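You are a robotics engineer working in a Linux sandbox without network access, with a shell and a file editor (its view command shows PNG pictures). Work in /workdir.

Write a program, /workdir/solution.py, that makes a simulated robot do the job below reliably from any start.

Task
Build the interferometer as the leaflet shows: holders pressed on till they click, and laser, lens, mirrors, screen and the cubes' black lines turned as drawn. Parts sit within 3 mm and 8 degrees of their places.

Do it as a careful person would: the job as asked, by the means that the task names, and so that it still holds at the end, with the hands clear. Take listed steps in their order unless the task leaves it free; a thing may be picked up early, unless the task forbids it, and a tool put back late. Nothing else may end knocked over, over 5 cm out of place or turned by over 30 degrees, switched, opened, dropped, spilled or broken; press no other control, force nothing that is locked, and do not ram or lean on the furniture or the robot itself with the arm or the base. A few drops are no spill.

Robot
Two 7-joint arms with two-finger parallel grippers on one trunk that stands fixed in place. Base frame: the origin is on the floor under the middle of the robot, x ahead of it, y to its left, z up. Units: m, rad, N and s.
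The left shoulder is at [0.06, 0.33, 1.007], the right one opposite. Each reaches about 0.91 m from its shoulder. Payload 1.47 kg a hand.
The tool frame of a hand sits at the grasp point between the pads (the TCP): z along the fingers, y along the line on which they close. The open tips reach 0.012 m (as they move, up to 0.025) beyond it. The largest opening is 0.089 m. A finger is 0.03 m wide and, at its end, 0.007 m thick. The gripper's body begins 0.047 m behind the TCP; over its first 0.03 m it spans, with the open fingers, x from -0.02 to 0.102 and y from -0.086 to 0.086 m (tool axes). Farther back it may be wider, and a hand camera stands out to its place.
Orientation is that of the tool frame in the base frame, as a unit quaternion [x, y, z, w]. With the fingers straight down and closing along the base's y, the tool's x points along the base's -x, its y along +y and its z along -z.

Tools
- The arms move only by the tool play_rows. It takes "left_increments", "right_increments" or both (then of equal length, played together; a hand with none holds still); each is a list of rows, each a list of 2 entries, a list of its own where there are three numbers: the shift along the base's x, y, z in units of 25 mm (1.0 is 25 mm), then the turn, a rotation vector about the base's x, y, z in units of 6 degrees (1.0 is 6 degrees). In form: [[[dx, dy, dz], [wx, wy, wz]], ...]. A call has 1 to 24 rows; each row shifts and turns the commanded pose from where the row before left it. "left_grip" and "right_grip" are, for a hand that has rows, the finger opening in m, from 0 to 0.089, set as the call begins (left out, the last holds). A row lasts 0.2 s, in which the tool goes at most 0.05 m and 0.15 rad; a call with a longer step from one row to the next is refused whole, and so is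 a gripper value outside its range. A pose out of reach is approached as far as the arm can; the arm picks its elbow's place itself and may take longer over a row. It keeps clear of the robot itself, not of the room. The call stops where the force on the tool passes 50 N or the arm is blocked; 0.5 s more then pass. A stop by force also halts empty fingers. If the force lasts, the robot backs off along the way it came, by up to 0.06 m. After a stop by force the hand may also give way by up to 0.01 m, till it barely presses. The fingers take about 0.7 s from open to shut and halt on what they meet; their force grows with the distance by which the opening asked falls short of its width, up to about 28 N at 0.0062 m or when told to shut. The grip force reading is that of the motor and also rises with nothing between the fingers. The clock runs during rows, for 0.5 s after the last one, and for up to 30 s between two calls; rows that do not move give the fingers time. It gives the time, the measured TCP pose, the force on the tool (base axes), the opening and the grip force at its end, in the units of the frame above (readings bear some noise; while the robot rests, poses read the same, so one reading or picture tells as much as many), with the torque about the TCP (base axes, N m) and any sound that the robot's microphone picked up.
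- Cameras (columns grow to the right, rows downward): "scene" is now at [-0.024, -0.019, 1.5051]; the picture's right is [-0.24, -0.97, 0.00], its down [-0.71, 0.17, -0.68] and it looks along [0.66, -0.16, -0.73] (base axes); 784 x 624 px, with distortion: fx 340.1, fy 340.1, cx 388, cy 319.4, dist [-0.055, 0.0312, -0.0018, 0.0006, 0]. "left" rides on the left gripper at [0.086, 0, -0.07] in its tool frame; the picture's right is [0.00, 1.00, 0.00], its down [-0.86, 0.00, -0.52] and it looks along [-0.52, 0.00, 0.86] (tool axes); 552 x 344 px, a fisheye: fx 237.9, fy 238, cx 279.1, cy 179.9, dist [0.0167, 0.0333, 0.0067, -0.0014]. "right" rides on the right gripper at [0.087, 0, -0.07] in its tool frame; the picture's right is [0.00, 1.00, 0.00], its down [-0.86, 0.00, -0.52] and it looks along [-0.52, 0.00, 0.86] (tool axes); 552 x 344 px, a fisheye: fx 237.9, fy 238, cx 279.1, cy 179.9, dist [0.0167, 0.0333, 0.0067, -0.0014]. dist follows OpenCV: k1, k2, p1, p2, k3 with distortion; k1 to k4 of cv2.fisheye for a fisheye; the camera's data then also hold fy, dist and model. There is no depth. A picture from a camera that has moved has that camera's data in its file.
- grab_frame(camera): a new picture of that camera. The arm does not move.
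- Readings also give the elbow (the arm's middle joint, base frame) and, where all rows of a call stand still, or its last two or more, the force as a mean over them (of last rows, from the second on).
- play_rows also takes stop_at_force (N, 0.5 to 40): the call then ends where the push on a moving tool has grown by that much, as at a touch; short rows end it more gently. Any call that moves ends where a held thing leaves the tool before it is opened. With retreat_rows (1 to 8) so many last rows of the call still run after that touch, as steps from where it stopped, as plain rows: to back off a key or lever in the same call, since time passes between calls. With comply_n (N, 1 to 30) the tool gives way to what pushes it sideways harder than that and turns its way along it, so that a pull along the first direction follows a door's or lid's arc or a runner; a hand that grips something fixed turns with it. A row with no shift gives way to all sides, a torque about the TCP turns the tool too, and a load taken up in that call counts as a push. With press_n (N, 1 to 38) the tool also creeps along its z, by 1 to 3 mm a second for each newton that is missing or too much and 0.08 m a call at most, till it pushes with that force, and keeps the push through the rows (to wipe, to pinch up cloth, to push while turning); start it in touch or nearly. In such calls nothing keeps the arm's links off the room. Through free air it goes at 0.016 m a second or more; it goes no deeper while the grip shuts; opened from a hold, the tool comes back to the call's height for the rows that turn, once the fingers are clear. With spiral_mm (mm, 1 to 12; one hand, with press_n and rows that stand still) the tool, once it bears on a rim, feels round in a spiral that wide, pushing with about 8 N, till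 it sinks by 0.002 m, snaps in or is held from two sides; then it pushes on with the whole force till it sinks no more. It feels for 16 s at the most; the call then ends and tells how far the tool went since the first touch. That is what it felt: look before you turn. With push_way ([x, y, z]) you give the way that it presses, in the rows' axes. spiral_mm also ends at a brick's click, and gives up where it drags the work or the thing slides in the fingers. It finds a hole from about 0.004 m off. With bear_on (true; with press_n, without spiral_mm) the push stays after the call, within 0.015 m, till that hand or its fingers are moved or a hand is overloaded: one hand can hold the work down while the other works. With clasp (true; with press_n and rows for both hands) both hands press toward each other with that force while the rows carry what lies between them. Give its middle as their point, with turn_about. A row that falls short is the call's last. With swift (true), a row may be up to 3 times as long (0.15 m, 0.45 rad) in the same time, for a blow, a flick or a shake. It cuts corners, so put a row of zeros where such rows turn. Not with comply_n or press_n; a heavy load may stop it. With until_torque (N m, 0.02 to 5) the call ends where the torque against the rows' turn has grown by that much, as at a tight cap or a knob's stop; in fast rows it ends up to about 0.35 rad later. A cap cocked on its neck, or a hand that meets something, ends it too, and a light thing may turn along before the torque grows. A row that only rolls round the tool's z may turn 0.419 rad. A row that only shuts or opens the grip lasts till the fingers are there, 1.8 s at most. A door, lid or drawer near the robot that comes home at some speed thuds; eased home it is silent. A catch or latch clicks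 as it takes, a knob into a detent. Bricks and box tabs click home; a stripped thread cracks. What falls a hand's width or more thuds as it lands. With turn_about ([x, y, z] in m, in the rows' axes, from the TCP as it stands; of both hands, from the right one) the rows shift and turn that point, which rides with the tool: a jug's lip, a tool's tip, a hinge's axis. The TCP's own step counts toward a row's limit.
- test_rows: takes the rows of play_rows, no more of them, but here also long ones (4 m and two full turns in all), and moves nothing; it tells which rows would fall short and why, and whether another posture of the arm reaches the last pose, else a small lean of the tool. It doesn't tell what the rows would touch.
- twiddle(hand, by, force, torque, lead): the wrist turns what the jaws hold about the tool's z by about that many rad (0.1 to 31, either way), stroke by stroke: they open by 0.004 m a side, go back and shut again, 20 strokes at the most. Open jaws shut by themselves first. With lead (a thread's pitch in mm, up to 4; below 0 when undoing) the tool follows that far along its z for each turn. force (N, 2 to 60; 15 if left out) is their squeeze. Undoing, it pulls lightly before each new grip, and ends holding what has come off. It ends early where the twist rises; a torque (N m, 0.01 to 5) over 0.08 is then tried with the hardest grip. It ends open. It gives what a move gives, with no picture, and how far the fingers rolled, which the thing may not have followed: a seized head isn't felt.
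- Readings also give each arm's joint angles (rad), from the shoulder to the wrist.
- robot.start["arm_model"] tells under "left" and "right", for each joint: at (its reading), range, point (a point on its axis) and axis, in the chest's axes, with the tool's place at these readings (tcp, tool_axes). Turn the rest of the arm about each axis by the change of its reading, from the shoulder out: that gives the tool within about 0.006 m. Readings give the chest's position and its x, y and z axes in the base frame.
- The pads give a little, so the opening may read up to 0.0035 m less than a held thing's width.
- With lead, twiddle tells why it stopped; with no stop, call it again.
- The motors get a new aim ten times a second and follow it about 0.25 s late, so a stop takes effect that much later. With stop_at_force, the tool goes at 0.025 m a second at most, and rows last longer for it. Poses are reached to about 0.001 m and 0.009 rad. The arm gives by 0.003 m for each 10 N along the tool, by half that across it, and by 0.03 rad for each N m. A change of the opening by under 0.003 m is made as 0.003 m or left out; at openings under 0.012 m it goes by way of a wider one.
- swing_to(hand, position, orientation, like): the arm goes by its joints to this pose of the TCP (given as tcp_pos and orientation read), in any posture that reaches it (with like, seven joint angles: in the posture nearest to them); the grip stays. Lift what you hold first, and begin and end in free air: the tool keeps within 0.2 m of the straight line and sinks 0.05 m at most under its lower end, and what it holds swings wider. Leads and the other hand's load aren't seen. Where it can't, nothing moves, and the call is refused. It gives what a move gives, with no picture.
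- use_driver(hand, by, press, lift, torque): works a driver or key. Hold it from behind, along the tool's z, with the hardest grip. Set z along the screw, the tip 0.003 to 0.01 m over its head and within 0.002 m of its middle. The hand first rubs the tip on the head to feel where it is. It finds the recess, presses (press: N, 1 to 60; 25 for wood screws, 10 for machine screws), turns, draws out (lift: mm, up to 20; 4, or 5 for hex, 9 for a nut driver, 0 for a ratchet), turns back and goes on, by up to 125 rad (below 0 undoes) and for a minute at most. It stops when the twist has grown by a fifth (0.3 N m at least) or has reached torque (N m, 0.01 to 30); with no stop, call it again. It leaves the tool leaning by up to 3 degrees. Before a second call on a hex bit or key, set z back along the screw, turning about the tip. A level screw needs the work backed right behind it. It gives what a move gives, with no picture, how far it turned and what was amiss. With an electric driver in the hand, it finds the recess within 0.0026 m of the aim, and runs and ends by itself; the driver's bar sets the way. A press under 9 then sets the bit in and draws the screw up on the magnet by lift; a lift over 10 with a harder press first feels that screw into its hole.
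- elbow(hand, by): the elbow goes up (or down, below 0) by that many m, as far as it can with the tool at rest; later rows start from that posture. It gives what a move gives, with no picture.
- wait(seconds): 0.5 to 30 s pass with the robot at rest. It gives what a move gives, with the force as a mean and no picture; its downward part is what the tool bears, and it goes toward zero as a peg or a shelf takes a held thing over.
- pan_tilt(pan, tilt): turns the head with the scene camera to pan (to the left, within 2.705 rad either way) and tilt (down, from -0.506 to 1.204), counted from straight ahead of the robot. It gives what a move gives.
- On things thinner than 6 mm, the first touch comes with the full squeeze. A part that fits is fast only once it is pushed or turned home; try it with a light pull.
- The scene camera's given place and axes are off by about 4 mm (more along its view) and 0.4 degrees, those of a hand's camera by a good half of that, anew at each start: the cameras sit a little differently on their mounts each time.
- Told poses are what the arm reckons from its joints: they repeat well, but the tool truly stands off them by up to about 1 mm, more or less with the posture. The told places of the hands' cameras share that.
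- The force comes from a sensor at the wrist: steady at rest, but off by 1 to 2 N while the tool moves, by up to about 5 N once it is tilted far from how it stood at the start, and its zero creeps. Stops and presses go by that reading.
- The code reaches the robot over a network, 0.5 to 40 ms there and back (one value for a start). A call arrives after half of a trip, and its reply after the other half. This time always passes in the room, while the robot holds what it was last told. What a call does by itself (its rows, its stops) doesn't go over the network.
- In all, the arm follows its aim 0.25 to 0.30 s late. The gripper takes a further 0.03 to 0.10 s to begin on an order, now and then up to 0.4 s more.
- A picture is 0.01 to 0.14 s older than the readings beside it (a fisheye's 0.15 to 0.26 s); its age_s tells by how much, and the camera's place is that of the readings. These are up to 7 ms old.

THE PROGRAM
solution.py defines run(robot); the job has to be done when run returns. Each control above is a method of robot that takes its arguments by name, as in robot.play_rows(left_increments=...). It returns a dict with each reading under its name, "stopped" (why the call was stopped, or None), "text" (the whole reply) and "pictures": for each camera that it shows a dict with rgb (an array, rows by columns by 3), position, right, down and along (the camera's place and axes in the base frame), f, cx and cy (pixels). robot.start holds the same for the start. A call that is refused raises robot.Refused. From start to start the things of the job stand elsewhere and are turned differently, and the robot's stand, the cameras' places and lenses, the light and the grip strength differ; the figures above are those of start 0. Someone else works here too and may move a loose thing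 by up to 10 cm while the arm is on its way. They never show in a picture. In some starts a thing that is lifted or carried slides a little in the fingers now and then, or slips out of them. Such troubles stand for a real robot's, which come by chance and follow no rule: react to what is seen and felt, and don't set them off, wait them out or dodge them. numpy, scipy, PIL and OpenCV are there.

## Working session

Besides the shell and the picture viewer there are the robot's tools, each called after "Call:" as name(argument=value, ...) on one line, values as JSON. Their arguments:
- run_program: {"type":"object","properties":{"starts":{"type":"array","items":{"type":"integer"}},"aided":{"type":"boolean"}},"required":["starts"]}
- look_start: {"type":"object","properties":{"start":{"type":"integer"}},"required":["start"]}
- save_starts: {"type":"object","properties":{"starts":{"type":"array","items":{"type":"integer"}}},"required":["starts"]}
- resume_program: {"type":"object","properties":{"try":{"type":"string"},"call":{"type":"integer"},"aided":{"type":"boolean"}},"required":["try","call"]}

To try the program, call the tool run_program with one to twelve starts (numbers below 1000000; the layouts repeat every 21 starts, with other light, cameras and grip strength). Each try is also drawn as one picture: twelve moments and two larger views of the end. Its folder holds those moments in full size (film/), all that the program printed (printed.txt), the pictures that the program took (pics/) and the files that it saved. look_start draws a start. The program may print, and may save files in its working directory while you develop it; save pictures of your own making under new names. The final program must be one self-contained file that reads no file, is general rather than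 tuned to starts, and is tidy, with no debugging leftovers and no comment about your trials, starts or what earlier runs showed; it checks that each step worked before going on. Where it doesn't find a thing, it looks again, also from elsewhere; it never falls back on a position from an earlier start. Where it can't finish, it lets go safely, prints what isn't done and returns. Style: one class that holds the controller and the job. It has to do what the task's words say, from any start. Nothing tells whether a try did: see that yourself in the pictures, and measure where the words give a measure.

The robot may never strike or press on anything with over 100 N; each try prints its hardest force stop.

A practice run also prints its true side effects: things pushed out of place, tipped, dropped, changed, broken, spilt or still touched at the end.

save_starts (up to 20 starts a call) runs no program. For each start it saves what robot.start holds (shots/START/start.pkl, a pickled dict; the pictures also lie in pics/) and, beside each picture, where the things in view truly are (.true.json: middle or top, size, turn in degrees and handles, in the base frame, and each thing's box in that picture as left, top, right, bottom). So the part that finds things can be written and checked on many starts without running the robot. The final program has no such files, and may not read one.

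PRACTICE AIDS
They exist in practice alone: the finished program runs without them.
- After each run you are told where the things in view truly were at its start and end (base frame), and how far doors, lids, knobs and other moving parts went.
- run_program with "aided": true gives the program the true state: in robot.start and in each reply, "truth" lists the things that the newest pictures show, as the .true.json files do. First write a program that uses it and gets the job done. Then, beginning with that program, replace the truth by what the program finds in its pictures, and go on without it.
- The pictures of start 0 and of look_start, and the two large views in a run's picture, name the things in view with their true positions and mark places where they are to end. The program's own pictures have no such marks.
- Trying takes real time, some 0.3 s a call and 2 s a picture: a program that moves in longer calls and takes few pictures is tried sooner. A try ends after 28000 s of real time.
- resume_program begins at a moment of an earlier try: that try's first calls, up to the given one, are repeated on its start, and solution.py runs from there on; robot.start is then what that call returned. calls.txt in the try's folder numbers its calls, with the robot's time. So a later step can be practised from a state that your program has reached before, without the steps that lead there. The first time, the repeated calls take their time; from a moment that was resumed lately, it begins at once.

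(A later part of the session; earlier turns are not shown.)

```bash
cd /workdir && ls && cat base.py && cat cal0.py
```

```text
base.py
cal0.py
cal5.npy
crop.py
dims.py
leaf.py
mont.py
pics
runs
sharp.py
sheet.py
shots
solution.py
start0
survey.py
v
vis0.py
import numpy as np, cv2, pickle, json
from scipy.spatial.transform import Rotation as Rot

def rays(pic, uv):
    uv=np.asarray(uv,float).reshape(-1,1,2)
    K=np.array([[pic['f'],0,pic['cx']],[0,pic.get('fy',pic['f']),pic['cy']],[0,0,1]])
    D=np.asarray(pic['dist'],float)
    if pic['model']=='fisheye':
        x=(uv[:,0,0]-K[0,2])/K[0,0]; y=(uv[:,0,1]-K[1,2])/K[1,1]
        rd=np.hypot(x,y)+1e-12; t=rd.copy()
        for _ in range(10):
            t2=t*t
            t=t-(t*(1+t2*(D[0]+t2*(D[1]+t2*(D[2]+t2*D[3]))))-rd)/(1+t2*(3*D[0]+t2*(5*D[1]+t2*(7*D[2]+t2*9*D[3]))))
        d=np.stack([np.sin(t)*x/rd,np.sin(t)*y/rd,np.cos(t)],1)
    else:
        n=cv2.undistortPoints(uv,K,D).reshape(-1,2)
        d=np.c_[n,np.ones(len(n))]; d/=np.linalg.norm(d,axis=1)[:,None]
    return d@np.array([pic['right'],pic['down'],pic['along']])
def onplane(pic,uv,z):
    d=rays(pic,uv); p=np.asarray(pic['position'])
    return p+d*((z-p[2])/d[:,2])[:,None]
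def project(pic,P):
    P=np.asarray(P,float); sh=P.shape[:-1]
    c=(P.reshape(-1,3)-pic['position'])@np.array([pic['right'],pic['down'],pic['along']]).T
    D=pic['dist']
    if pic['model']=='fisheye':
        r=np.hypot(c[:,0],c[:,1])+1e-12; t=np.arctan2(r,c[:,2]); t2=t*t
        s=t*(1+t2*(D[0]+t2*(D[1]+t2*(D[2]+t2*D[3]))))/r
        x,y=c[:,0]*s,c[:,1]*s
    else:
        a,b=c[:,0]/c[:,2],c[:,1]/c[:,2]; r2=a*a+b*b
        k=1+r2*(D[0]+r2*(D[1]+r2*D[4]))
        x=a*k+2*D[2]*a*b+D[3]*(r2+2*a*a); y=b*k+D[2]*(r2+2*b*b)+2*D[3]*a*b
    return np.stack([x*pic['f']+pic['cx'],y*pic.get('fy',pic['f'])+pic['cy']],1).reshape(sh+(2,))
def loadpic(path):
    p=json.load(open(path[:-4]+'.json'))
    p={k:(np.array(v) if isinstance(v,list) else v) for k,v in p.items()}
    p['rgb']=cv2.imread(path)[:,:,::-1].copy()
    return p
DOWN=Rot.from_quat([0,1,0,0])
def down(yaw=0,pitch=0):
    """yaw deg about z; pitch>0 tips the fingers forward"""
    return Rot.from_euler('z',yaw,degrees=True)*Rot.from_euler('y',-pitch,degrees=True)*DOWN
class Ctl:
    def __init__(s,robot):
        s.r=robot; s.last=robot.start
        s.cmd={h:(np.array(robot.start[h+'_tcp_pos']),Rot.from_quat(robot.start[h+'_orientation'])) for h in('left','right')}
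    def pose(s,h):
        return np.array(s.last[h+'_tcp_pos']),Rot.from_quat(s.last[h+'_orientation'])
    def rows(s,h,p,R,step=.04,n=None):
        p0,R0=s.pose(h)
        d=np.asarray(p)-p0; w=(R*R0.inv()).as_rotvec()
        n=n or int(max(1,np.ceil(np.linalg.norm(d)/step),np.ceil(np.linalg.norm(w)/.14)))
        return [[list(d/n/.025),list(w/n/np.radians(6))]]*n
    def move(s,h,p,R=None,grip=None,step=.04,**kw):
        if R is None: R=s.pose(h)[1]
        rows=s.rows(h,p,R,step)
        while rows:
            a={h+'_increments':rows[:24]}; rows=rows[24:]
            if grip is not None: a[h+'_grip']=grip
            s.last=s.r.play_rows(**a,**kw)
            if s.last['stopped']: break
        q,Q=s.pose(h)
        print(h,'->',np.round(p,4),'err mm',np.round((q-p)*1e3,1),'deg',np.round(np.degrees((Q*R.inv()).as_rotvec()),2),'F',s.last[h+'_force'],'w',s.last[h+'_width'],s.last['stopped'],'q',s.last[h+'_joint angles'],'pics',list(s.last.get('pictures',{})))
        return s.last
def tri(obs):
    A=np.zeros((3,3));b=np.zeros(3)
    for pic,uv in obs:
        d=rays(pic,uv)[0]; M=np.eye(3)-np.outer(d,d); A+=M; b+=M@pic['position']
    return np.linalg.solve(A,b)
class Kin:
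    def __init__(s,start,h):
        m=start['arm_model'][h]; c=np.array(start['chest position'])
        s.at=np.array(m['at']); s.rng=np.array(m['range']); s.pt=np.array(m['point'])+c
        s.ax=np.array(m['axis']); s.ax/=np.linalg.norm(s.ax,axis=1)[:,None]
        s.tcp=np.array(m['tcp'])+c; s.R0=Rot.from_matrix(np.array(m['tool_axes']).T).as_matrix()
    def fk(s,q):
        R=np.eye(3);t=np.zeros(3);A=[];P=[]
        for i in range(7):
            A.append(R@s.ax[i]);P.append(R@s.pt[i]+t)
            r=cv2.Rodrigues(s.ax[i]*(q[i]-s.at[i]))[0]
            t=t+R@(s.pt[i]-r@s.pt[i]);R=R@r
        p=R@s.tcp+t;A=np.array(A);P=np.array(P)
        return p,R@s.R0,np.r_[np.cross(A,p-P).T,A.T],P
    def ik(s,p,R,q,it=60,bias=.2):
        q=np.array(q,float);R=R.as_matrix()
        for k in range(it):
            a,B,J,_=s.fk(q); e=np.r_[p-a,cv2.Rodrigues(R@B.T)[0].ravel()*.3]; J[3:]*=.3
            Ji=J.T@np.linalg.inv(J@J.T+1e-4*np.eye(6))
            dq=Ji@e
            if k<it-15: dq+=(np.eye(7)-Ji@J)@(-bias*q*np.array([0,0,1,0,.3,0,0]))
            q+=dq*min(1,.3/np.abs(dq).max())
            q[6]=(q[6]+np.pi)%(2*np.pi)-np.pi
            q[:6]=np.clip(q[:6],s.rng[:6,0],s.rng[:6,1])
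        return q,np.linalg.norm(e)
from base import *
from crop import F
from scipy.optimize import least_squares
from scipy.ndimage import map_coordinates
U,V=np.meshgrid(np.arange(12)*.025-.1375,np.arange(9)*.025-.1)
G=np.c_[U.ravel(),V.ravel(),0*U.ravel()]
ci,ri=np.meshgrid(np.arange(12),np.arange(9)); ci=ci.ravel(); ri=ri.ravel()
bad=((ri==1)&(ci>=1)&(ci<=10))|((ci==10)&(ri>=1)&(ri<=7))|((ci==7)&(ri>=1)&(ri<=4))|((ri==4)&(ci>=7)&(ci<=10))|((ri>=6)&(ri<=7)&(ci<=4))
for c,r in((7,1),(10,1),(7,4),(10,4)):
    for s in(-1,1): bad|=(ci==c+s)&(ri==r+s)
G=G[~bad]
def bw(b,P): return Rot.from_euler('z',b[3]).apply(P)+b[:3]
def fix(p,x,y=np.zeros(6)):
    q=dict(p); A=np.array([p['right'],p['down'],p['along']])
    q['position']=p['position']+x[:3]@A+y[:3]
    B=Rot.from_rotvec(x[3:6]).as_matrix().T@A@Rot.from_rotvec(y[3:]).as_matrix().T; q['right'],q['down'],q['along']=B
    return q
def dots(p,b,rad=.006):
    g=p['rgb'].astype(np.float32).mean(2); a=np.arange(-rad,rad+1e-9,.0004); X,Y=np.meshgrid(a,a); out=[]
    for P in G:
        c=P.copy()
        uv=project(p,bw(b,c)[None])[0]
        if not(8<uv[0]<544 and 8<uv[1]<320) or np.linalg.norm(bw(b,c)-p['position'])>.3: continue
        for it in range(3):
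            Q=c+np.stack([X,Y,0*X],-1).reshape(-1,3); w=project(p,bw(b,Q)); v=map_coordinates(g,[w[:,1],w[:,0]],order=1).reshape(X.shape)
            rr=np.hypot(X,Y); bg=np.median(v[(rr>.0045)&(rr<.006)]); d=np.clip(1-v/(bg+1)-.12,0,1)*(rr<(.006 if it==0 else .0042))
            if d.sum()<1: break
            c=c+[(d*X).sum()/d.sum(),(d*Y).sum()/d.sum(),0]
        else:
            if bg>40 and d.max()>.2 and np.std(v[(rr>.0045)&(rr<.006)])<.1*bg and 10<d.sum()<80: out.append((P,project(p,bw(b,c)[None])[0]))
    return np.array([o[0] for o in out]),np.array([o[1] for o in out])
if __name__=='__main__':
    pics=[loadpic(f) for f in F]
    b=np.array([.671,-.311,.753,np.radians(-103)]); x=np.zeros(6)
    for rnd in range(3):
        obs=[(i,)+dots(fix(p,x),b) for i,p in enumerate(pics)]; obs=[o for o in obs if len(o[1])>=10]
        def res(z): return np.concatenate([(project(fix(pics[i],z[4:]),bw(z,P))-uv).ravel() for i,P,uv in obs])
        r=least_squares(res,np.r_[b,x],loss='soft_l1',f_scale=.3,x_scale=1e-3); b=r.x[:4]; x=r.x[4:]
        print(len(obs),b.round(5),np.degrees(b[3]),(x[:3]*1e3).round(2),np.degrees(x[3:]).round(3),np.median(np.abs(r.fun)))
    for i,P,uv in obs:
        f=lambda y:(project(fix(pics[i],x,y),bw(b,P))-uv).ravel()
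        r=least_squares(f,np.zeros(6),loss='soft_l1',f_scale=.2,x_scale=1e-3)
        r3=least_squares(lambda y:f(np.r_[y,0,0,0]),np.zeros(3),loss='soft_l1',f_scale=.2,x_scale=1e-3)
        print(F[i][-13:-10],len(P),'%.2f %.2f %.2f'%(np.median(np.abs(f(np.zeros(6)))),np.median(np.abs(r3.fun)),np.median(np.abs(r.fun))),(r3.x*1e3).round(2),(r.x[:3]*1e3).round(2),np.degrees(r.x[3:]).round(2))
    np.save('cal5.npy',np.r_[b,x])
```

```bash
cd /workdir && cat vis0.py && cat dims.py && cat crop.py mont.py && cat solution.py
```

```text
from base import *
from scipy.ndimage import map_coordinates
def frame(p=(0,0,0),yaw=0.):
    T=np.eye(4); T[:3,:3]=Rot.from_euler('z',yaw).as_matrix(); T[:3,3]=p; return T
def apply(T,P): return P@T[:3,:3].T+T[:3,3]
def line(a,b,n1,n2,smooth=False,n=None):
    a,b=np.array(a,float),np.array(b,float); L=np.linalg.norm(b-a); n=n or max(1,int(round(L/1.5)))
    t=(np.arange(n)+.5)/n
    return np.c_[(a+t[:,None]*(b-a))*1e-3,np.tile(np.r_[(b-a)/L,n1,n2,smooth],(n,1))]
def prism(poly,lo,hi,axis=2,smooth=False):
    idx={2:[0,1,2],0:[2,0,1],1:[1,2,0]}[axis]
    w=lambda a,b,c:np.array([a,b,c],float)[idx]
    poly=np.array(poly,float); nx=np.roll(poly,-1,0); d=nx-poly; nr=np.c_[d[:,1],-d[:,0]]/np.linalg.norm(d,axis=1)[:,None]
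    E=[];H=[np.r_[w(0,0,1),hi*1e-3],np.r_[w(0,0,-1),-lo*1e-3]]
    for i in range(len(poly)):
        n=w(*nr[i],0); H.append(np.r_[n,nr[i]@poly[i]*1e-3])
        k=1 if smooth else 8
        E+=[line(w(*poly[i],hi),w(*nx[i],hi),n,w(0,0,1),n=k),line(w(*poly[i],lo),w(*nx[i],lo),n,w(0,0,-1),n=k),line(w(*poly[i],lo),w(*poly[i],hi),n,w(*nr[i-1],0),smooth,n=8)]
    return np.vstack(E),np.array(H)
def box(x0,x1,y0,y1,z0,z1): return prism([(x0,y0),(x1,y0),(x1,y1),(x0,y1)],z0,z1)
def circ(a,b,r,n=32): t=np.arange(n)*2*np.pi/n; return np.c_[a+r*np.cos(t),b+r*np.sin(t)]
def cyl(axis,a,b,r,lo,hi): return prism(circ(a,b,r),lo,hi,axis,True)
def mark(poly,z,n=8): 
    return np.vstack([line((*a,z),(*b,z),(0,0,1),(0,0,1),n=n) for a,b in zip(poly,np.roll(poly,-1,0))]),None
def rect(a,b): return np.array([(-a,-b),(a,-b),(a,b),(-a,b)])
def hidden(P,c,Hs):
    d=c-P; d/=np.linalg.norm(d,axis=1)[:,None]; out=np.zeros(len(P),bool)
    for H in Hs:
        if H is None: continue
        den=d@H[:,:3].T; num=H[:,3]-2e-4-P@H[:,:3].T; t=num/np.where(np.abs(den)<1e-9,1e-9,den)
        out|=np.maximum(np.where(den<0,t,-1).max(1),0)<np.where(den>=0,t,1).min(1)
    return out
def seen(solids,T,pic,occ=None):
    E=np.vstack([s[0] for s in solids]); c=apply(np.linalg.inv(T),pic['position']); d=c-E[:,:3]
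    f1=(d*E[:,6:9]).sum(1)>0; f2=(d*E[:,9:12]).sum(1)>0
    m=np.where(E[:,12]>0,f1!=f2,f1|f2); m[m]=~hidden(E[m,:3],c,[s[1] for s in (occ or solids)])
    return E,m
def normals(pic,T,E):
    uv=project(pic,apply(T,E[:,:3])); t=project(pic,apply(T,E[:,:3]+E[:,3:6]*1e-4))-uv; t/=np.linalg.norm(t,axis=1)[:,None]
    return uv,np.c_[-t[:,1],t[:,0]]
def measure(pic,uv,n,R=2.5):
    if 'sm' not in pic: pic['sm']=cv2.GaussianBlur(pic['rgb'].astype(np.float32),(0,0),.6)
    s=np.arange(-R-1,R+1.01,.25); q=(uv[:,None]+s[None,:,None]*n[:,None]).astype(np.float32)
    v=cv2.remap(pic['sm'],q[...,0],q[...,1],cv2.INTER_CUBIC); g=np.linalg.norm(v[:,4:]-v[:,:-4],axis=2); s=s[2:-2]
    pk=(g[:,1:-1]>=g[:,2:])&(g[:,1:-1]>g[:,:-2]); k=np.argmax(pk*np.sqrt(g[:,1:-1])*np.exp(-.5*(s[1:-1]/R*1.5)**2),1)+1; i=np.arange(len(k))
    a,b,c=g[i,k-1],g[i,k],g[i,k+1]
    return s[k]+.125*(a-c)/np.minimum(a-2*b+c,-1e-6),b*pk[i,k-1]
from vis0 import *
from crop import F,S,persp,grid
from cal0 import fix
from scipy.optimize import least_squares
import sys
cal=np.load('cal5.npy')
def pocket(a,b,z0,z1,ia,ib): return [box(-a,a,-b,b,z0,z1),mark(rect(ia,ib),z1-1)]
M={
'holder':(dict(r=12,rf=15.5,hf=3,h=43,rb=6.4,rc=9),lambda r,rf,hf,h,rb,rc:[cyl(2,0,0,r,hf,h),cyl(2,0,0,rf,0,hf),mark(circ(0,0,rc),h,1),mark(circ(0,0,rb),h-2,1)],(.515,-.491,.74,0)),
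'cube':(dict(a=12.5,h=25,w=.9),lambda a,h,w:[box(-a,a,-a,a,0,h),mark(rect(16,w)@np.array([[.7071,.7071],[-.7071,.7071]]),h)],(.517,-.278,.74,-107)),
'laser':(dict(a=25,b=9,h=25,rn=6,zn=15,ln=35,t0=-8,t1=16,tw=6),lambda a,b,h,rn,zn,ln,t0,t1,tw:[box(-a,a,-b,b,0,h),cyl(0,0,zn,rn,a,ln),mark([(t0,-tw),(t1,0),(t0,tw)],h)],(.4858,-.356,.74,-99)),
'mirror':(dict(a=16,b=4,h=36),lambda a,b,h:[box(-a,a,-b,b,9,h)],(.503,-.639,.745,-98)),
'screen':(dict(a=25,b=2.5,h=50),lambda a,b,h:[box(-a,a,-b,b,9,h)],(.632,-.656,.745,-98)),
'clip':(dict(a=29,b=6.5,z0=46,z1=60,ia=25.5,ib=3,r=6),lambda r,**k:pocket(**k)+[cyl(2,0,0,r,22,k['z0'])],(.575,.015,.745,-98)),
'table':(dict(a=16.5,b=16.5,z0=46,z1=56,ia=13,ib=13,r=6),lambda r,**k:pocket(**k)+[cyl(2,0,0,r,22,k['z0'])],(.563,-.075,.745,-98)),
'cradle':(dict(a=29,b=13,z0=46,z1=57,ia=25.5,ib=9.5,r=6),lambda r,**k:pocket(**k)+[cyl(2,0,0,r,22,k['z0'])],(.717,-.004,.745,-98)),
'lens':(dict(R=16.5,b=6,zc=63.5,r=6),lambda R,b,zc,r:[cyl(1,zc,0,R,-b,b),cyl(2,0,0,r,22,zc-R)],(.705,-.093,.745,-98)),
'mount':(dict(a=20,b=8,z0=44,z1=57,ia=16.5,ib=4.5,r=6,pa=16,p0=8,p1=14,pz=76,kx=9,kz1=68,kz0=51,kr=5.5,k0=18,k1=25),
  lambda r,pa,p0,p1,pz,kx,kz1,kz0,kr,k0,k1,**k:pocket(**k)+[cyl(2,0,0,r,22,k['z0']),box(-pa,pa,p0,p1,k['z0'],pz),cyl(1,kz1,-kx,kr,k0,k1),cyl(1,kz0,kx,kr,k0,k1)],(.6365,-.084,.745,-98)),
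}
def show(pics,sol,Ts,ctr):
    ims=[]
    for p,T in zip(pics,Ts):
        im=persp(p,ctr,n=420); E,m=seen(sol,T,p); P=apply(T,E[m,:3])
        a=np.array(ctr)-p['position']; d=np.linalg.norm(a); a/=d
        r=np.cross(a,(0,0,1)) if abs(a[2])<.97 else p['right']-a*(a@p['right']); r/=np.linalg.norm(r); dn=np.cross(a,r)
        Q=P-p['position']; Q=Q/(Q@a)[:,None]*d
        for x,y in zip(Q@r,Q@dn): cv2.circle(im,(int(round((x/.08+.5)*419*16)),int(round((y/.08+.5)*419*16))),14,(255,0,255),-1,cv2.LINE_AA,4)
        ims.append(im)
    return ims
ims=[]
for name in sys.argv[1:]:
    D,fn,p0=M[name]; ctr,a,b=S[name]; pics=[fix(loadpic(f),cal[4:]) for f in F[a:b]]
    keys=list(D); d0=np.array([D[k] for k in keys],float); nv=len(pics)
    z0=np.r_[np.zeros(6),d0,np.zeros(3*nv)]; z=z0.copy()
    def poses(z):
        T=frame(np.array(p0[:3])+z[:3]*1e-3,np.radians(p0[3]+z[3])); R=np.eye(4); R[:3,:3]=Rot.from_rotvec([*np.radians(z[4:6]),0]).as_matrix(); T=T@R
        return [frame(z[6+len(keys)+3*i:][:3]*1e-3)@T for i in range(nv)]
    sol=lambda z:fn(**dict(zip(keys,z[6:6+len(keys)])))
    for it,R in enumerate((5,4,3,2.5,2,2,2)):
        obs=[]; so=sol(z)
        for p,T in zip(pics,poses(z)):
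            E,m=seen(so,T,p); uv,n=normals(p,T,E[m]); s,g=measure(p,uv,n,R); obs.append((m,uv+s[:,None]*n,n,np.minimum(g/25,1)))
        sig=np.r_[5,5,.3,3,1.5,1.5,np.full(len(keys),.05 if it<2 else 2),np.full(3*nv,.4)]
        def res(z):
            E=np.vstack([s[0] for s in sol(z)])
            r=np.concatenate([((project(p,apply(T,E[m,:3]))-t)*n).sum(1)*w for p,T,(m,t,n,w) in zip(pics,poses(z),obs)])
            c=.4*R/2; return np.r_[np.sign(r)*c*np.sqrt(np.log1p((r/c)**2))/.5,(z-z0)/sig]
        z=least_squares(res,z,max_nfev=6).x
    print(name,z[:6].round(2),dict(zip(keys,z[6:].round(2).tolist())))
    ims+=show(pics,sol(z),poses(z),ctr)[:4]
grid(ims,4,'v/a.png')
from base import *
import sys,glob
def persp(pic,T,half=.04,n=420,upv=(0,0,1)):
    """a pinhole view from the picture's place toward T"""
    T=np.array(T,float); a=T-pic['position']; d=np.linalg.norm(a); a/=d
    r=np.cross(a,upv) if abs(a@np.array(upv))<.97 else pic['right']-a*(a@pic['right']); r/=np.linalg.norm(r); dn=np.cross(a,r)
    g=np.linspace(-half,half,n); P=T+g[None,:,None]*r+g[:,None,None]*dn
    uv=project(pic,P).astype(np.float32)
    im=cv2.remap(pic['rgb'],uv[...,0],uv[...,1],cv2.INTER_CUBIC)
    return (255*(im/255.)**.65).astype(np.uint8)[:,:,::-1].copy()
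def grid(ims,cols,out):
    ims=list(ims)
    while len(ims)%cols: ims.append(ims[0]*0)
    cv2.imwrite(out,np.vstack([np.hstack(ims[i:i+cols]) for i in range(0,len(ims),cols)]))
F=sorted(glob.glob('runs/005_start5/pics/*right.png'))[1:]
S={'holder':([.515,-.491,.765],5,8),'laser':([.485,-.361,.755],8,12),'cube':([.517,-.278,.755],12,15),'mirror':([.503,-.639,.762],15,20),'screen':([.632,-.656,.77],20,24),
'clip':([.575,.015,.79],24,29),'table':([.563,-.075,.79],29,34),'mount':([.644,-.085,.80],34,39),'lens':([.705,-.093,.80],39,43),'cradle':([.717,-.004,.79],43,48)}
if __name__=='__main__':
    ims=[]
    for n in sys.argv[1:]:
        T,a,b=S[n]
        for f in F[a:b]:
            im=persp(loadpic(f),T); cv2.putText(im,f[-13:-10],(5,15),0,.5,(0,255,255),1); ims.append(im)
    grid(ims,4,'v/a.png')
import sys,cv2,numpy as np
out,sc,cols=sys.argv[1],float(sys.argv[2]),int(sys.argv[3])
ims=[]
for f in sys.argv[4:]:
    im=cv2.imread(f); im=cv2.resize(im,None,fx=sc,fy=sc,interpolation=cv2.INTER_CUBIC if sc>=1 else cv2.INTER_AREA)
    cv2.putText(im,f.split('/')[-1],(5,15),0,.5,(0,255,255),1); ims.append(im)
H=max(i.shape[0] for i in ims);W=max(i.shape[1] for i in ims)
ims=[np.pad(i,((0,H-i.shape[0]),(0,W-i.shape[1]),(0,0))) for i in ims]
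while len(ims)%cols: ims.append(ims[0]*0)
cv2.imwrite(out,np.vstack([np.hstack(ims[i:i+cols]) for i in range(0,len(ims),cols)]))
import numpy as np, cv2, pickle, json
from scipy.spatial.transform import Rotation as Rot

def rays(pic, uv):
    uv=np.asarray(uv,float).reshape(-1,1,2)
    K=np.array([[pic['f'],0,pic['cx']],[0,pic.get('fy',pic['f']),pic['cy']],[0,0,1]])
    D=np.asarray(pic['dist'],float)
    if pic['model']=='fisheye':
        x=(uv[:,0,0]-K[0,2])/K[0,0]; y=(uv[:,0,1]-K[1,2])/K[1,1]
        rd=np.hypot(x,y)+1e-12; t=rd.copy()
        for _ in range(10):
            t2=t*t
            t=t-(t*(1+t2*(D[0]+t2*(D[1]+t2*(D[2]+t2*D[3]))))-rd)/(1+t2*(3*D[0]+t2*(5*D[1]+t2*(7*D[2]+t2*9*D[3]))))
        d=np.stack([np.sin(t)*x/rd,np.sin(t)*y/rd,np.cos(t)],1)
    else:
        n=cv2.undistortPoints(uv,K,D).reshape(-1,2)
        d=np.c_[n,np.ones(len(n))]; d/=np.linalg.norm(d,axis=1)[:,None]
    return d@np.array([pic['right'],pic['down'],pic['along']])
def onplane(pic,uv,z):
    d=rays(pic,uv); p=np.asarray(pic['position'])
    return p+d*((z-p[2])/d[:,2])[:,None]
def project(pic,P):
    P=np.asarray(P,float); sh=P.shape[:-1]
    c=(P.reshape(-1,3)-pic['position'])@np.array([pic['right'],pic['down'],pic['along']]).T
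    D=pic['dist']
    if pic['model']=='fisheye':
        r=np.hypot(c[:,0],c[:,1])+1e-12; t=np.arctan2(r,c[:,2]); t2=t*t
        s=t*(1+t2*(D[0]+t2*(D[1]+t2*(D[2]+t2*D[3]))))/r
        x,y=c[:,0]*s,c[:,1]*s
    else:
        a,b=c[:,0]/c[:,2],c[:,1]/c[:,2]; r2=a*a+b*b
        k=1+r2*(D[0]+r2*(D[1]+r2*D[4]))
        x=a*k+2*D[2]*a*b+D[3]*(r2+2*a*a); y=b*k+D[2]*(r2+2*b*b)+2*D[3]*a*b
    return np.stack([x*pic['f']+pic['cx'],y*pic.get('fy',pic['f'])+pic['cy']],1).reshape(sh+(2,))
def loadpic(path):
    p=json.load(open(path[:-4]+'.json'))
    p={k:(np.array(v) if isinstance(v,list) else v) for k,v in p.items()}
    p['rgb']=cv2.imread(path)[:,:,::-1].copy()
    return p
DOWN=Rot.from_quat([0,1,0,0])
def down(yaw=0,pitch=0):
    """yaw deg about z; pitch>0 tips the fingers forward"""
    return Rot.from_euler('z',yaw,degrees=True)*Rot.from_euler('y',-pitch,degrees=True)*DOWN
class Ctl:
    def __init__(s,robot):
        s.r=robot; s.last=robot.start
        s.cmd={h:(np.array(robot.start[h+'_tcp_pos']),Rot.from_quat(robot.start[h+'_orientation'])) for h in('left','right')}
    def pose(s,h):
        return np.array(s.last[h+'_tcp_pos']),Rot.from_quat(s.last[h+'_orientation'])
    def rows(s,h,p,R,step=.04,n=None):
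        p0,R0=s.pose(h)
        d=np.asarray(p)-p0; w=(R*R0.inv()).as_rotvec()
        n=n or int(max(1,np.ceil(np.linalg.norm(d)/step),np.ceil(np.linalg.norm(w)/.14)))
        return [[list(d/n/.025),list(w/n/np.radians(6))]]*n
    def move(s,h,p,R=None,grip=None,step=.04,**kw):
        if R is None: R=s.pose(h)[1]
        rows=s.rows(h,p,R,step)
        while rows:
            a={h+'_increments':rows[:24]}; rows=rows[24:]
            if grip is not None: a[h+'_grip']=grip
            s.last=s.r.play_rows(**a,**kw)
            if s.last['stopped']: break
        q,Q=s.pose(h)
        print(h,'->',np.round(p,4),'err mm',np.round((q-p)*1e3,1),'deg',np.round(np.degrees((Q*R.inv()).as_rotvec()),2),'F',s.last[h+'_force'],'w',s.last[h+'_width'],s.last['stopped'],'q',s.last[h+'_joint angles'],'pics',list(s.last.get('pictures',{})))
        return s.last
def tri(obs):
    A=np.zeros((3,3));b=np.zeros(3)
    for pic,uv in obs:
        d=rays(pic,uv)[0]; M=np.eye(3)-np.outer(d,d); A+=M; b+=M@pic['position']
    return np.linalg.solve(A,b)
class Kin:
    def __init__(s,start,h):
        m=start['arm_model'][h]; c=np.array(start['chest position'])
        s.at=np.array(m['at']); s.rng=np.array(m['range']); s.pt=np.array(m['point'])+c
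        s.ax=np.array(m['axis']); s.ax/=np.linalg.norm(s.ax,axis=1)[:,None]
        s.tcp=np.array(m['tcp'])+c; s.R0=Rot.from_matrix(np.array(m['tool_axes']).T).as_matrix()
    def fk(s,q):
        R=np.eye(3);t=np.zeros(3);A=[];P=[]
        for i in range(7):
            A.append(R@s.ax[i]);P.append(R@s.pt[i]+t)
            r=cv2.Rodrigues(s.ax[i]*(q[i]-s.at[i]))[0]
            t=t+R@(s.pt[i]-r@s.pt[i]);R=R@r
        p=R@s.tcp+t;A=np.array(A);P=np.array(P)
        return p,R@s.R0,np.r_[np.cross(A,p-P).T,A.T],P
    def ik(s,p,R,q,it=60,bias=.2):
        q=np.array(q,float);R=R.as_matrix()
        for k in range(it):
            a,B,J,_=s.fk(q); e=np.r_[p-a,cv2.Rodrigues(R@B.T)[0].ravel()*.3]; J[3:]*=.3
            Ji=J.T@np.linalg.inv(J@J.T+1e-4*np.eye(6))
            dq=Ji@e
            if k<it-15: dq+=(np.eye(7)-Ji@J)@(-bias*q*np.array([0,0,1,0,.3,0,0]))
            q+=dq*min(1,.3/np.abs(dq).max())
            q[6]=(q[6]+np.pi)%(2*np.pi)-np.pi
            q[:6]=np.clip(q[:6],s.rng[:6,0],s.rng[:6,1])
        return q,np.linalg.norm(e)
def run(robot):
    c=Ctl(robot)
    b=[t for t in robot.start['truth'] if t['name']=='breadboard'][0] if isinstance(robot.start['truth'],list) else [t for t in robot.start['truth']['things'] if t['name']=='breadboard'][0]
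    B=lambda u,v,z:np.r_[b['centre'][:2],0]+Rot.from_euler('z',b['yaw'],degrees=True).apply([u,v,z])
    c.move('left',[.36,.42,1.1],down())
    c.last=robot.swing_to(hand='right',position=[.66,-.27,1.05],orientation=list(down(180,-20).as_quat()),like=[0,0,0,1.6,0,1.3,0])
    robot.wait(seconds=.5); robot.grab_frame(camera='right'); log=[]
    def shot(p,R):
        rows=c.rows('right',p,R)+[[[0,0,0],[0,0,0]]]*2
        c.last=robot.play_rows(right_increments=rows); robot.grab_frame(camera='right')
        print(np.round((c.last['right_tcp_pos']-p)*1e3,1),c.last['right_joint angles'])
    yb=b['yaw']+270
    shot(B(-.26,-.06,.97),Rot.from_euler('z',25,degrees=True)*down(180,-20)*Rot.from_euler('z',25,degrees=True))
    shot(B(0,-.05,.92),down(yb+100)); shot(B(0,-.05,.92),down(yb)); shot(B(0,-.05,.92),down(yb-100))
    shot(B(.26,-.07,.97),down(yb,-15))
```

```bash
cd /workdir && ls runs/ runs/007_start21 runs/007_start21/pics; cat shots/0/pics/000_scene.true.json | head -c 3000; python3 mont.py v/a.png 1 3 runs/007_start21/pics/00[1-9]_right.png runs/007_start22/pics/00[1-9]_right.png
```

```text
runs/:
002_start0
003_start19
004_start19
005_start5
006_start5
007_start21
007_start22
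007_start23
007_start24
007_start25
007_start26
007_start27
007_start28
007_start29
007_start30
007_start31
007_start32

runs/007_start21:
calls.txt
film
film.png
pics
printed.txt
solution.py

runs/007_start21/pics:
000_left.json
000_left.png
000_right.json
000_right.png
000_scene.json
000_scene.png
005_right.json
005_right.png
007_right.json
007_right.png
010_right.json
010_right.png
012_right.json
012_right.png
015_right.json
015_right.png
017_right.json
017_right.png
{"time_s": 0.0, "things": [{"name": "breadboard", "centre": [0.693, -0.217, 0.752], "size": [0.3, 0.229, 0.025], "yaw": -93.0, "tilt": 0, "foot_top_z": [0.74, 0.765], "box": [346, 280, 455, 346]}, {"name": "laser cradle", "centre": [0.728, 0.07, 0.773], "size": [0.058, 0.026, 0.057], "yaw": -92.0, "tilt": 0, "foot_top_z": [0.745, 0.802], "box": [291, 302, 311, 314]}, {"name": "lens post", "centre": [0.725, -0.02, 0.785], "size": [0.033, 0.012, 0.08], "yaw": -92.0, "tilt": 0, "foot_top_z": [0.745, 0.825]}, {"name": "cube table", "centre": [0.581, -0.016, 0.773], "size": [0.033, 0.033, 0.056], "yaw": -92.0, "tilt": 0, "foot_top_z": [0.745, 0.801], "box": [330, 333, 343, 348]}, {"name": "kinematic mount", "centre": [0.663, -0.019, 0.783], "size": [0.04, 0.033, 0.077], "yaw": -92.0, "tilt": 2, "foot_top_z": [0.744, 0.822], "box": [326, 309, 340, 329]}, {"name": "kinematic mount", "centre": [0.666, 0.071, 0.783], "size": [0.04, 0.033, 0.077], "yaw": -92.0, "tilt": 2, "foot_top_z": [0.744, 0.822], "box": [294, 313, 309, 334]}, {"name": "cube table", "centre": [0.797, -0.023, 0.773], "size": [0.033, 0.033, 0.056], "yaw": -92.0, "tilt": 0, "foot_top_z": [0.745, 0.801], "box": [323, 283, 329, 288]}, {"name": "screen clip", "centre": [0.584, 0.074, 0.775], "size": [0.058, 0.013, 0.06], "yaw": -92.0, "tilt": 0, "foot_top_z":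 [0.745, 0.805], "box": [291, 339, 314, 354]}, {"name": "laser module", "centre": [0.534, -0.364, 0.752], "size": [0.06, 0.018, 0.025], "yaw": -71.0, "tilt": 0, "foot_top_z": [0.74, 0.765], "box": [450, 332, 469, 348]}, {"name": "beam splitter cube", "centre": [0.548, -0.116, 0.752], "size": [0.025, 0.025, 0.025], "yaw": -84.0, "tilt": 0, "foot_top_z": [0.74, 0.765], "box": [370, 344, 380, 359]}, {"name": "mirror slide", "centre": [0.579, -0.583, 0.763], "size": [0.032, 0.008, 0.036], "yaw": -92.0, "tilt": 0, "foot_top_z": [0.745, 0.781]}, {"name": "beam splitter cube", "centre": [0.542, -0.288, 0.752], "size": [0.025, 0.025, 0.025], "yaw": -84.0, "tilt": 0, "foot_top_z": [0.74, 0.765], "box": [428, 334, 441, 349]}, {"name": "mirror slide", "centre": [0.644, -0.585, 0.763], "size": [0.032, 0.008, 0.036], "yaw": -92.0, "tilt": 0, "foot_top_z": [0.745, 0.781], "box": [507, 292, 519, 302]}, {"name": "viewing screen", "centre": [0.709, -0.587, 0.77], "size": [0.05, 0.005, 0.05], "yaw": -92.0, "tilt": 0, "foot_top_z": [0.745, 0.795], "box": [496, 276, 514, 289]}, {"name": "click-on post holder", "centre": [0.547, -0.431, 0.761], "size": [0.033, 0.031, 0.043], "yaw": -79.0, "tilt": 0, "foot_top_z": [0.74, 0.783], "box": [474, 321, 486, 338]}, {"name": "click-on post holder", "centre": [0.605, -0.407, 0.761], "size": [0.033, 0.031, 0.043], "yaw": -75.0, "tilt": 0, "foot_top_z": [0.74, 0.783], "box": [459, 309, 471, 325]}]}
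```

View /workdir/v/a.png

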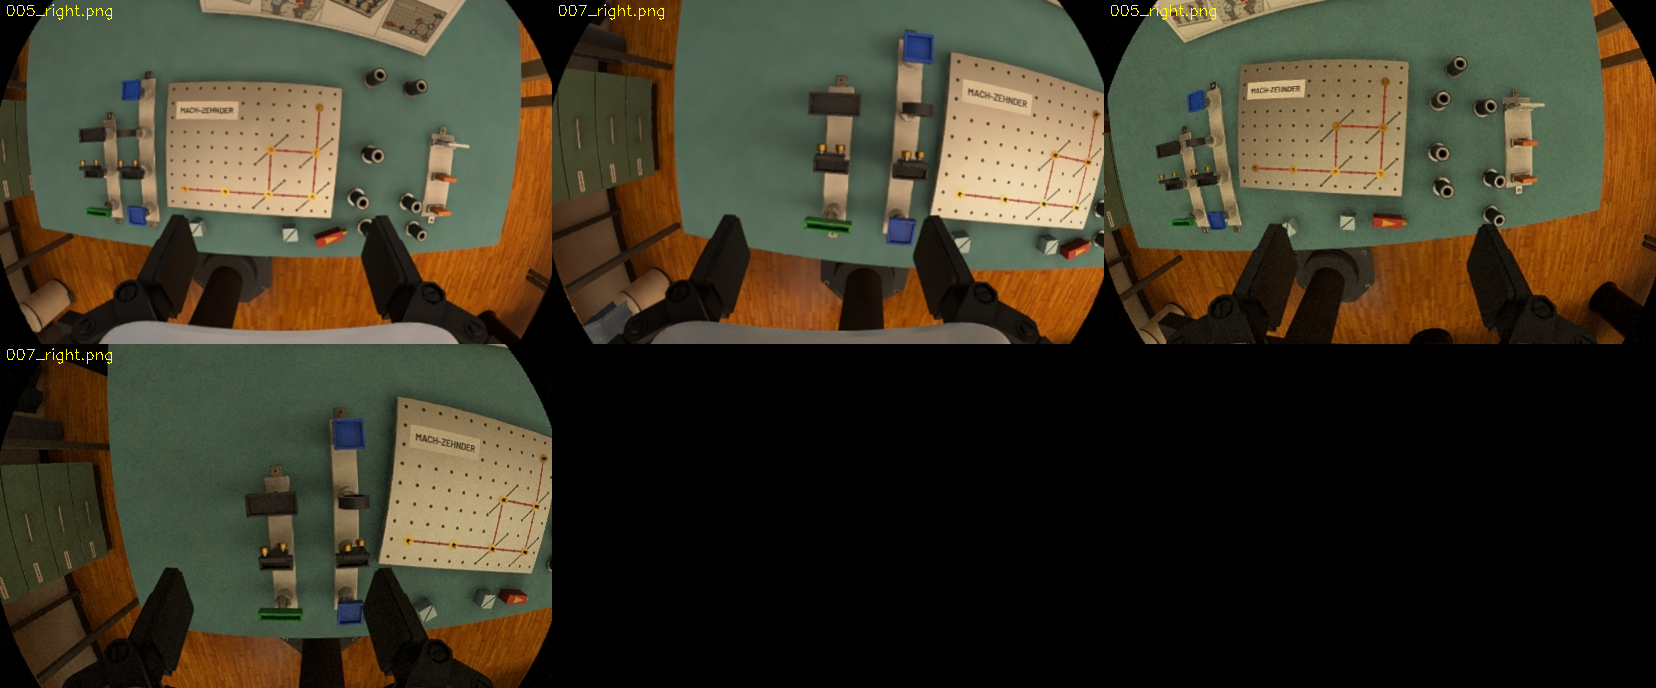

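View /workdir/start0/pics/000_scene.png

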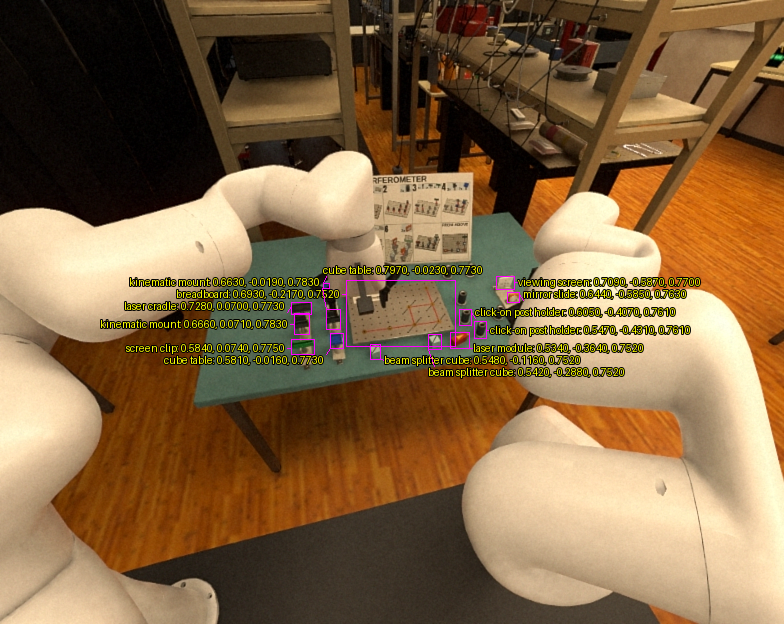

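```bash
cd /workdir && python3 mont.py v/a.png 1 3 $(for s in 21 22 23 24 25 26 27 28 29 30 31 32; do ls runs/007_start$s/pics/*_right.png | sed -n 2p; done); python3 mont.py v/b.png 1 3 $(for s in 23 26 ; do ls runs/007_start$s/pics/*_right.png | sed -n 2,7p; done); python3 mont.py v/c.png 1 3 runs/006_start5/pics/*_right.png; ls runs/006_start5/pics/*_right.png
```

```text
runs/006_start5/pics/000_right.png
runs/006_start5/pics/005_right.png
runs/006_start5/pics/011_right.png
runs/006_start5/pics/013_right.png
runs/006_start5/pics/017_right.png
runs/006_start5/pics/020_right.png
runs/006_start5/pics/022_right.png
runs/006_start5/pics/025_right.png
runs/006_start5/pics/031_right.png
runs/006_start5/pics/036_right.png
runs/006_start5/pics/038_right.png
runs/006_start5/pics/041_right.png
runs/006_start5/pics/047_right.png
runs/006_start5/pics/049_right.png
runs/006_start5/pics/051_right.png
runs/006_start5/pics/053_right.png
runs/006_start5/pics/059_right.png
runs/006_start5/pics/063_right.png
runs/006_start5/pics/068_right.png
runs/006_start5/pics/070_right.png
runs/006_start5/pics/073_right.png
runs/006_start5/pics/077_right.png
```

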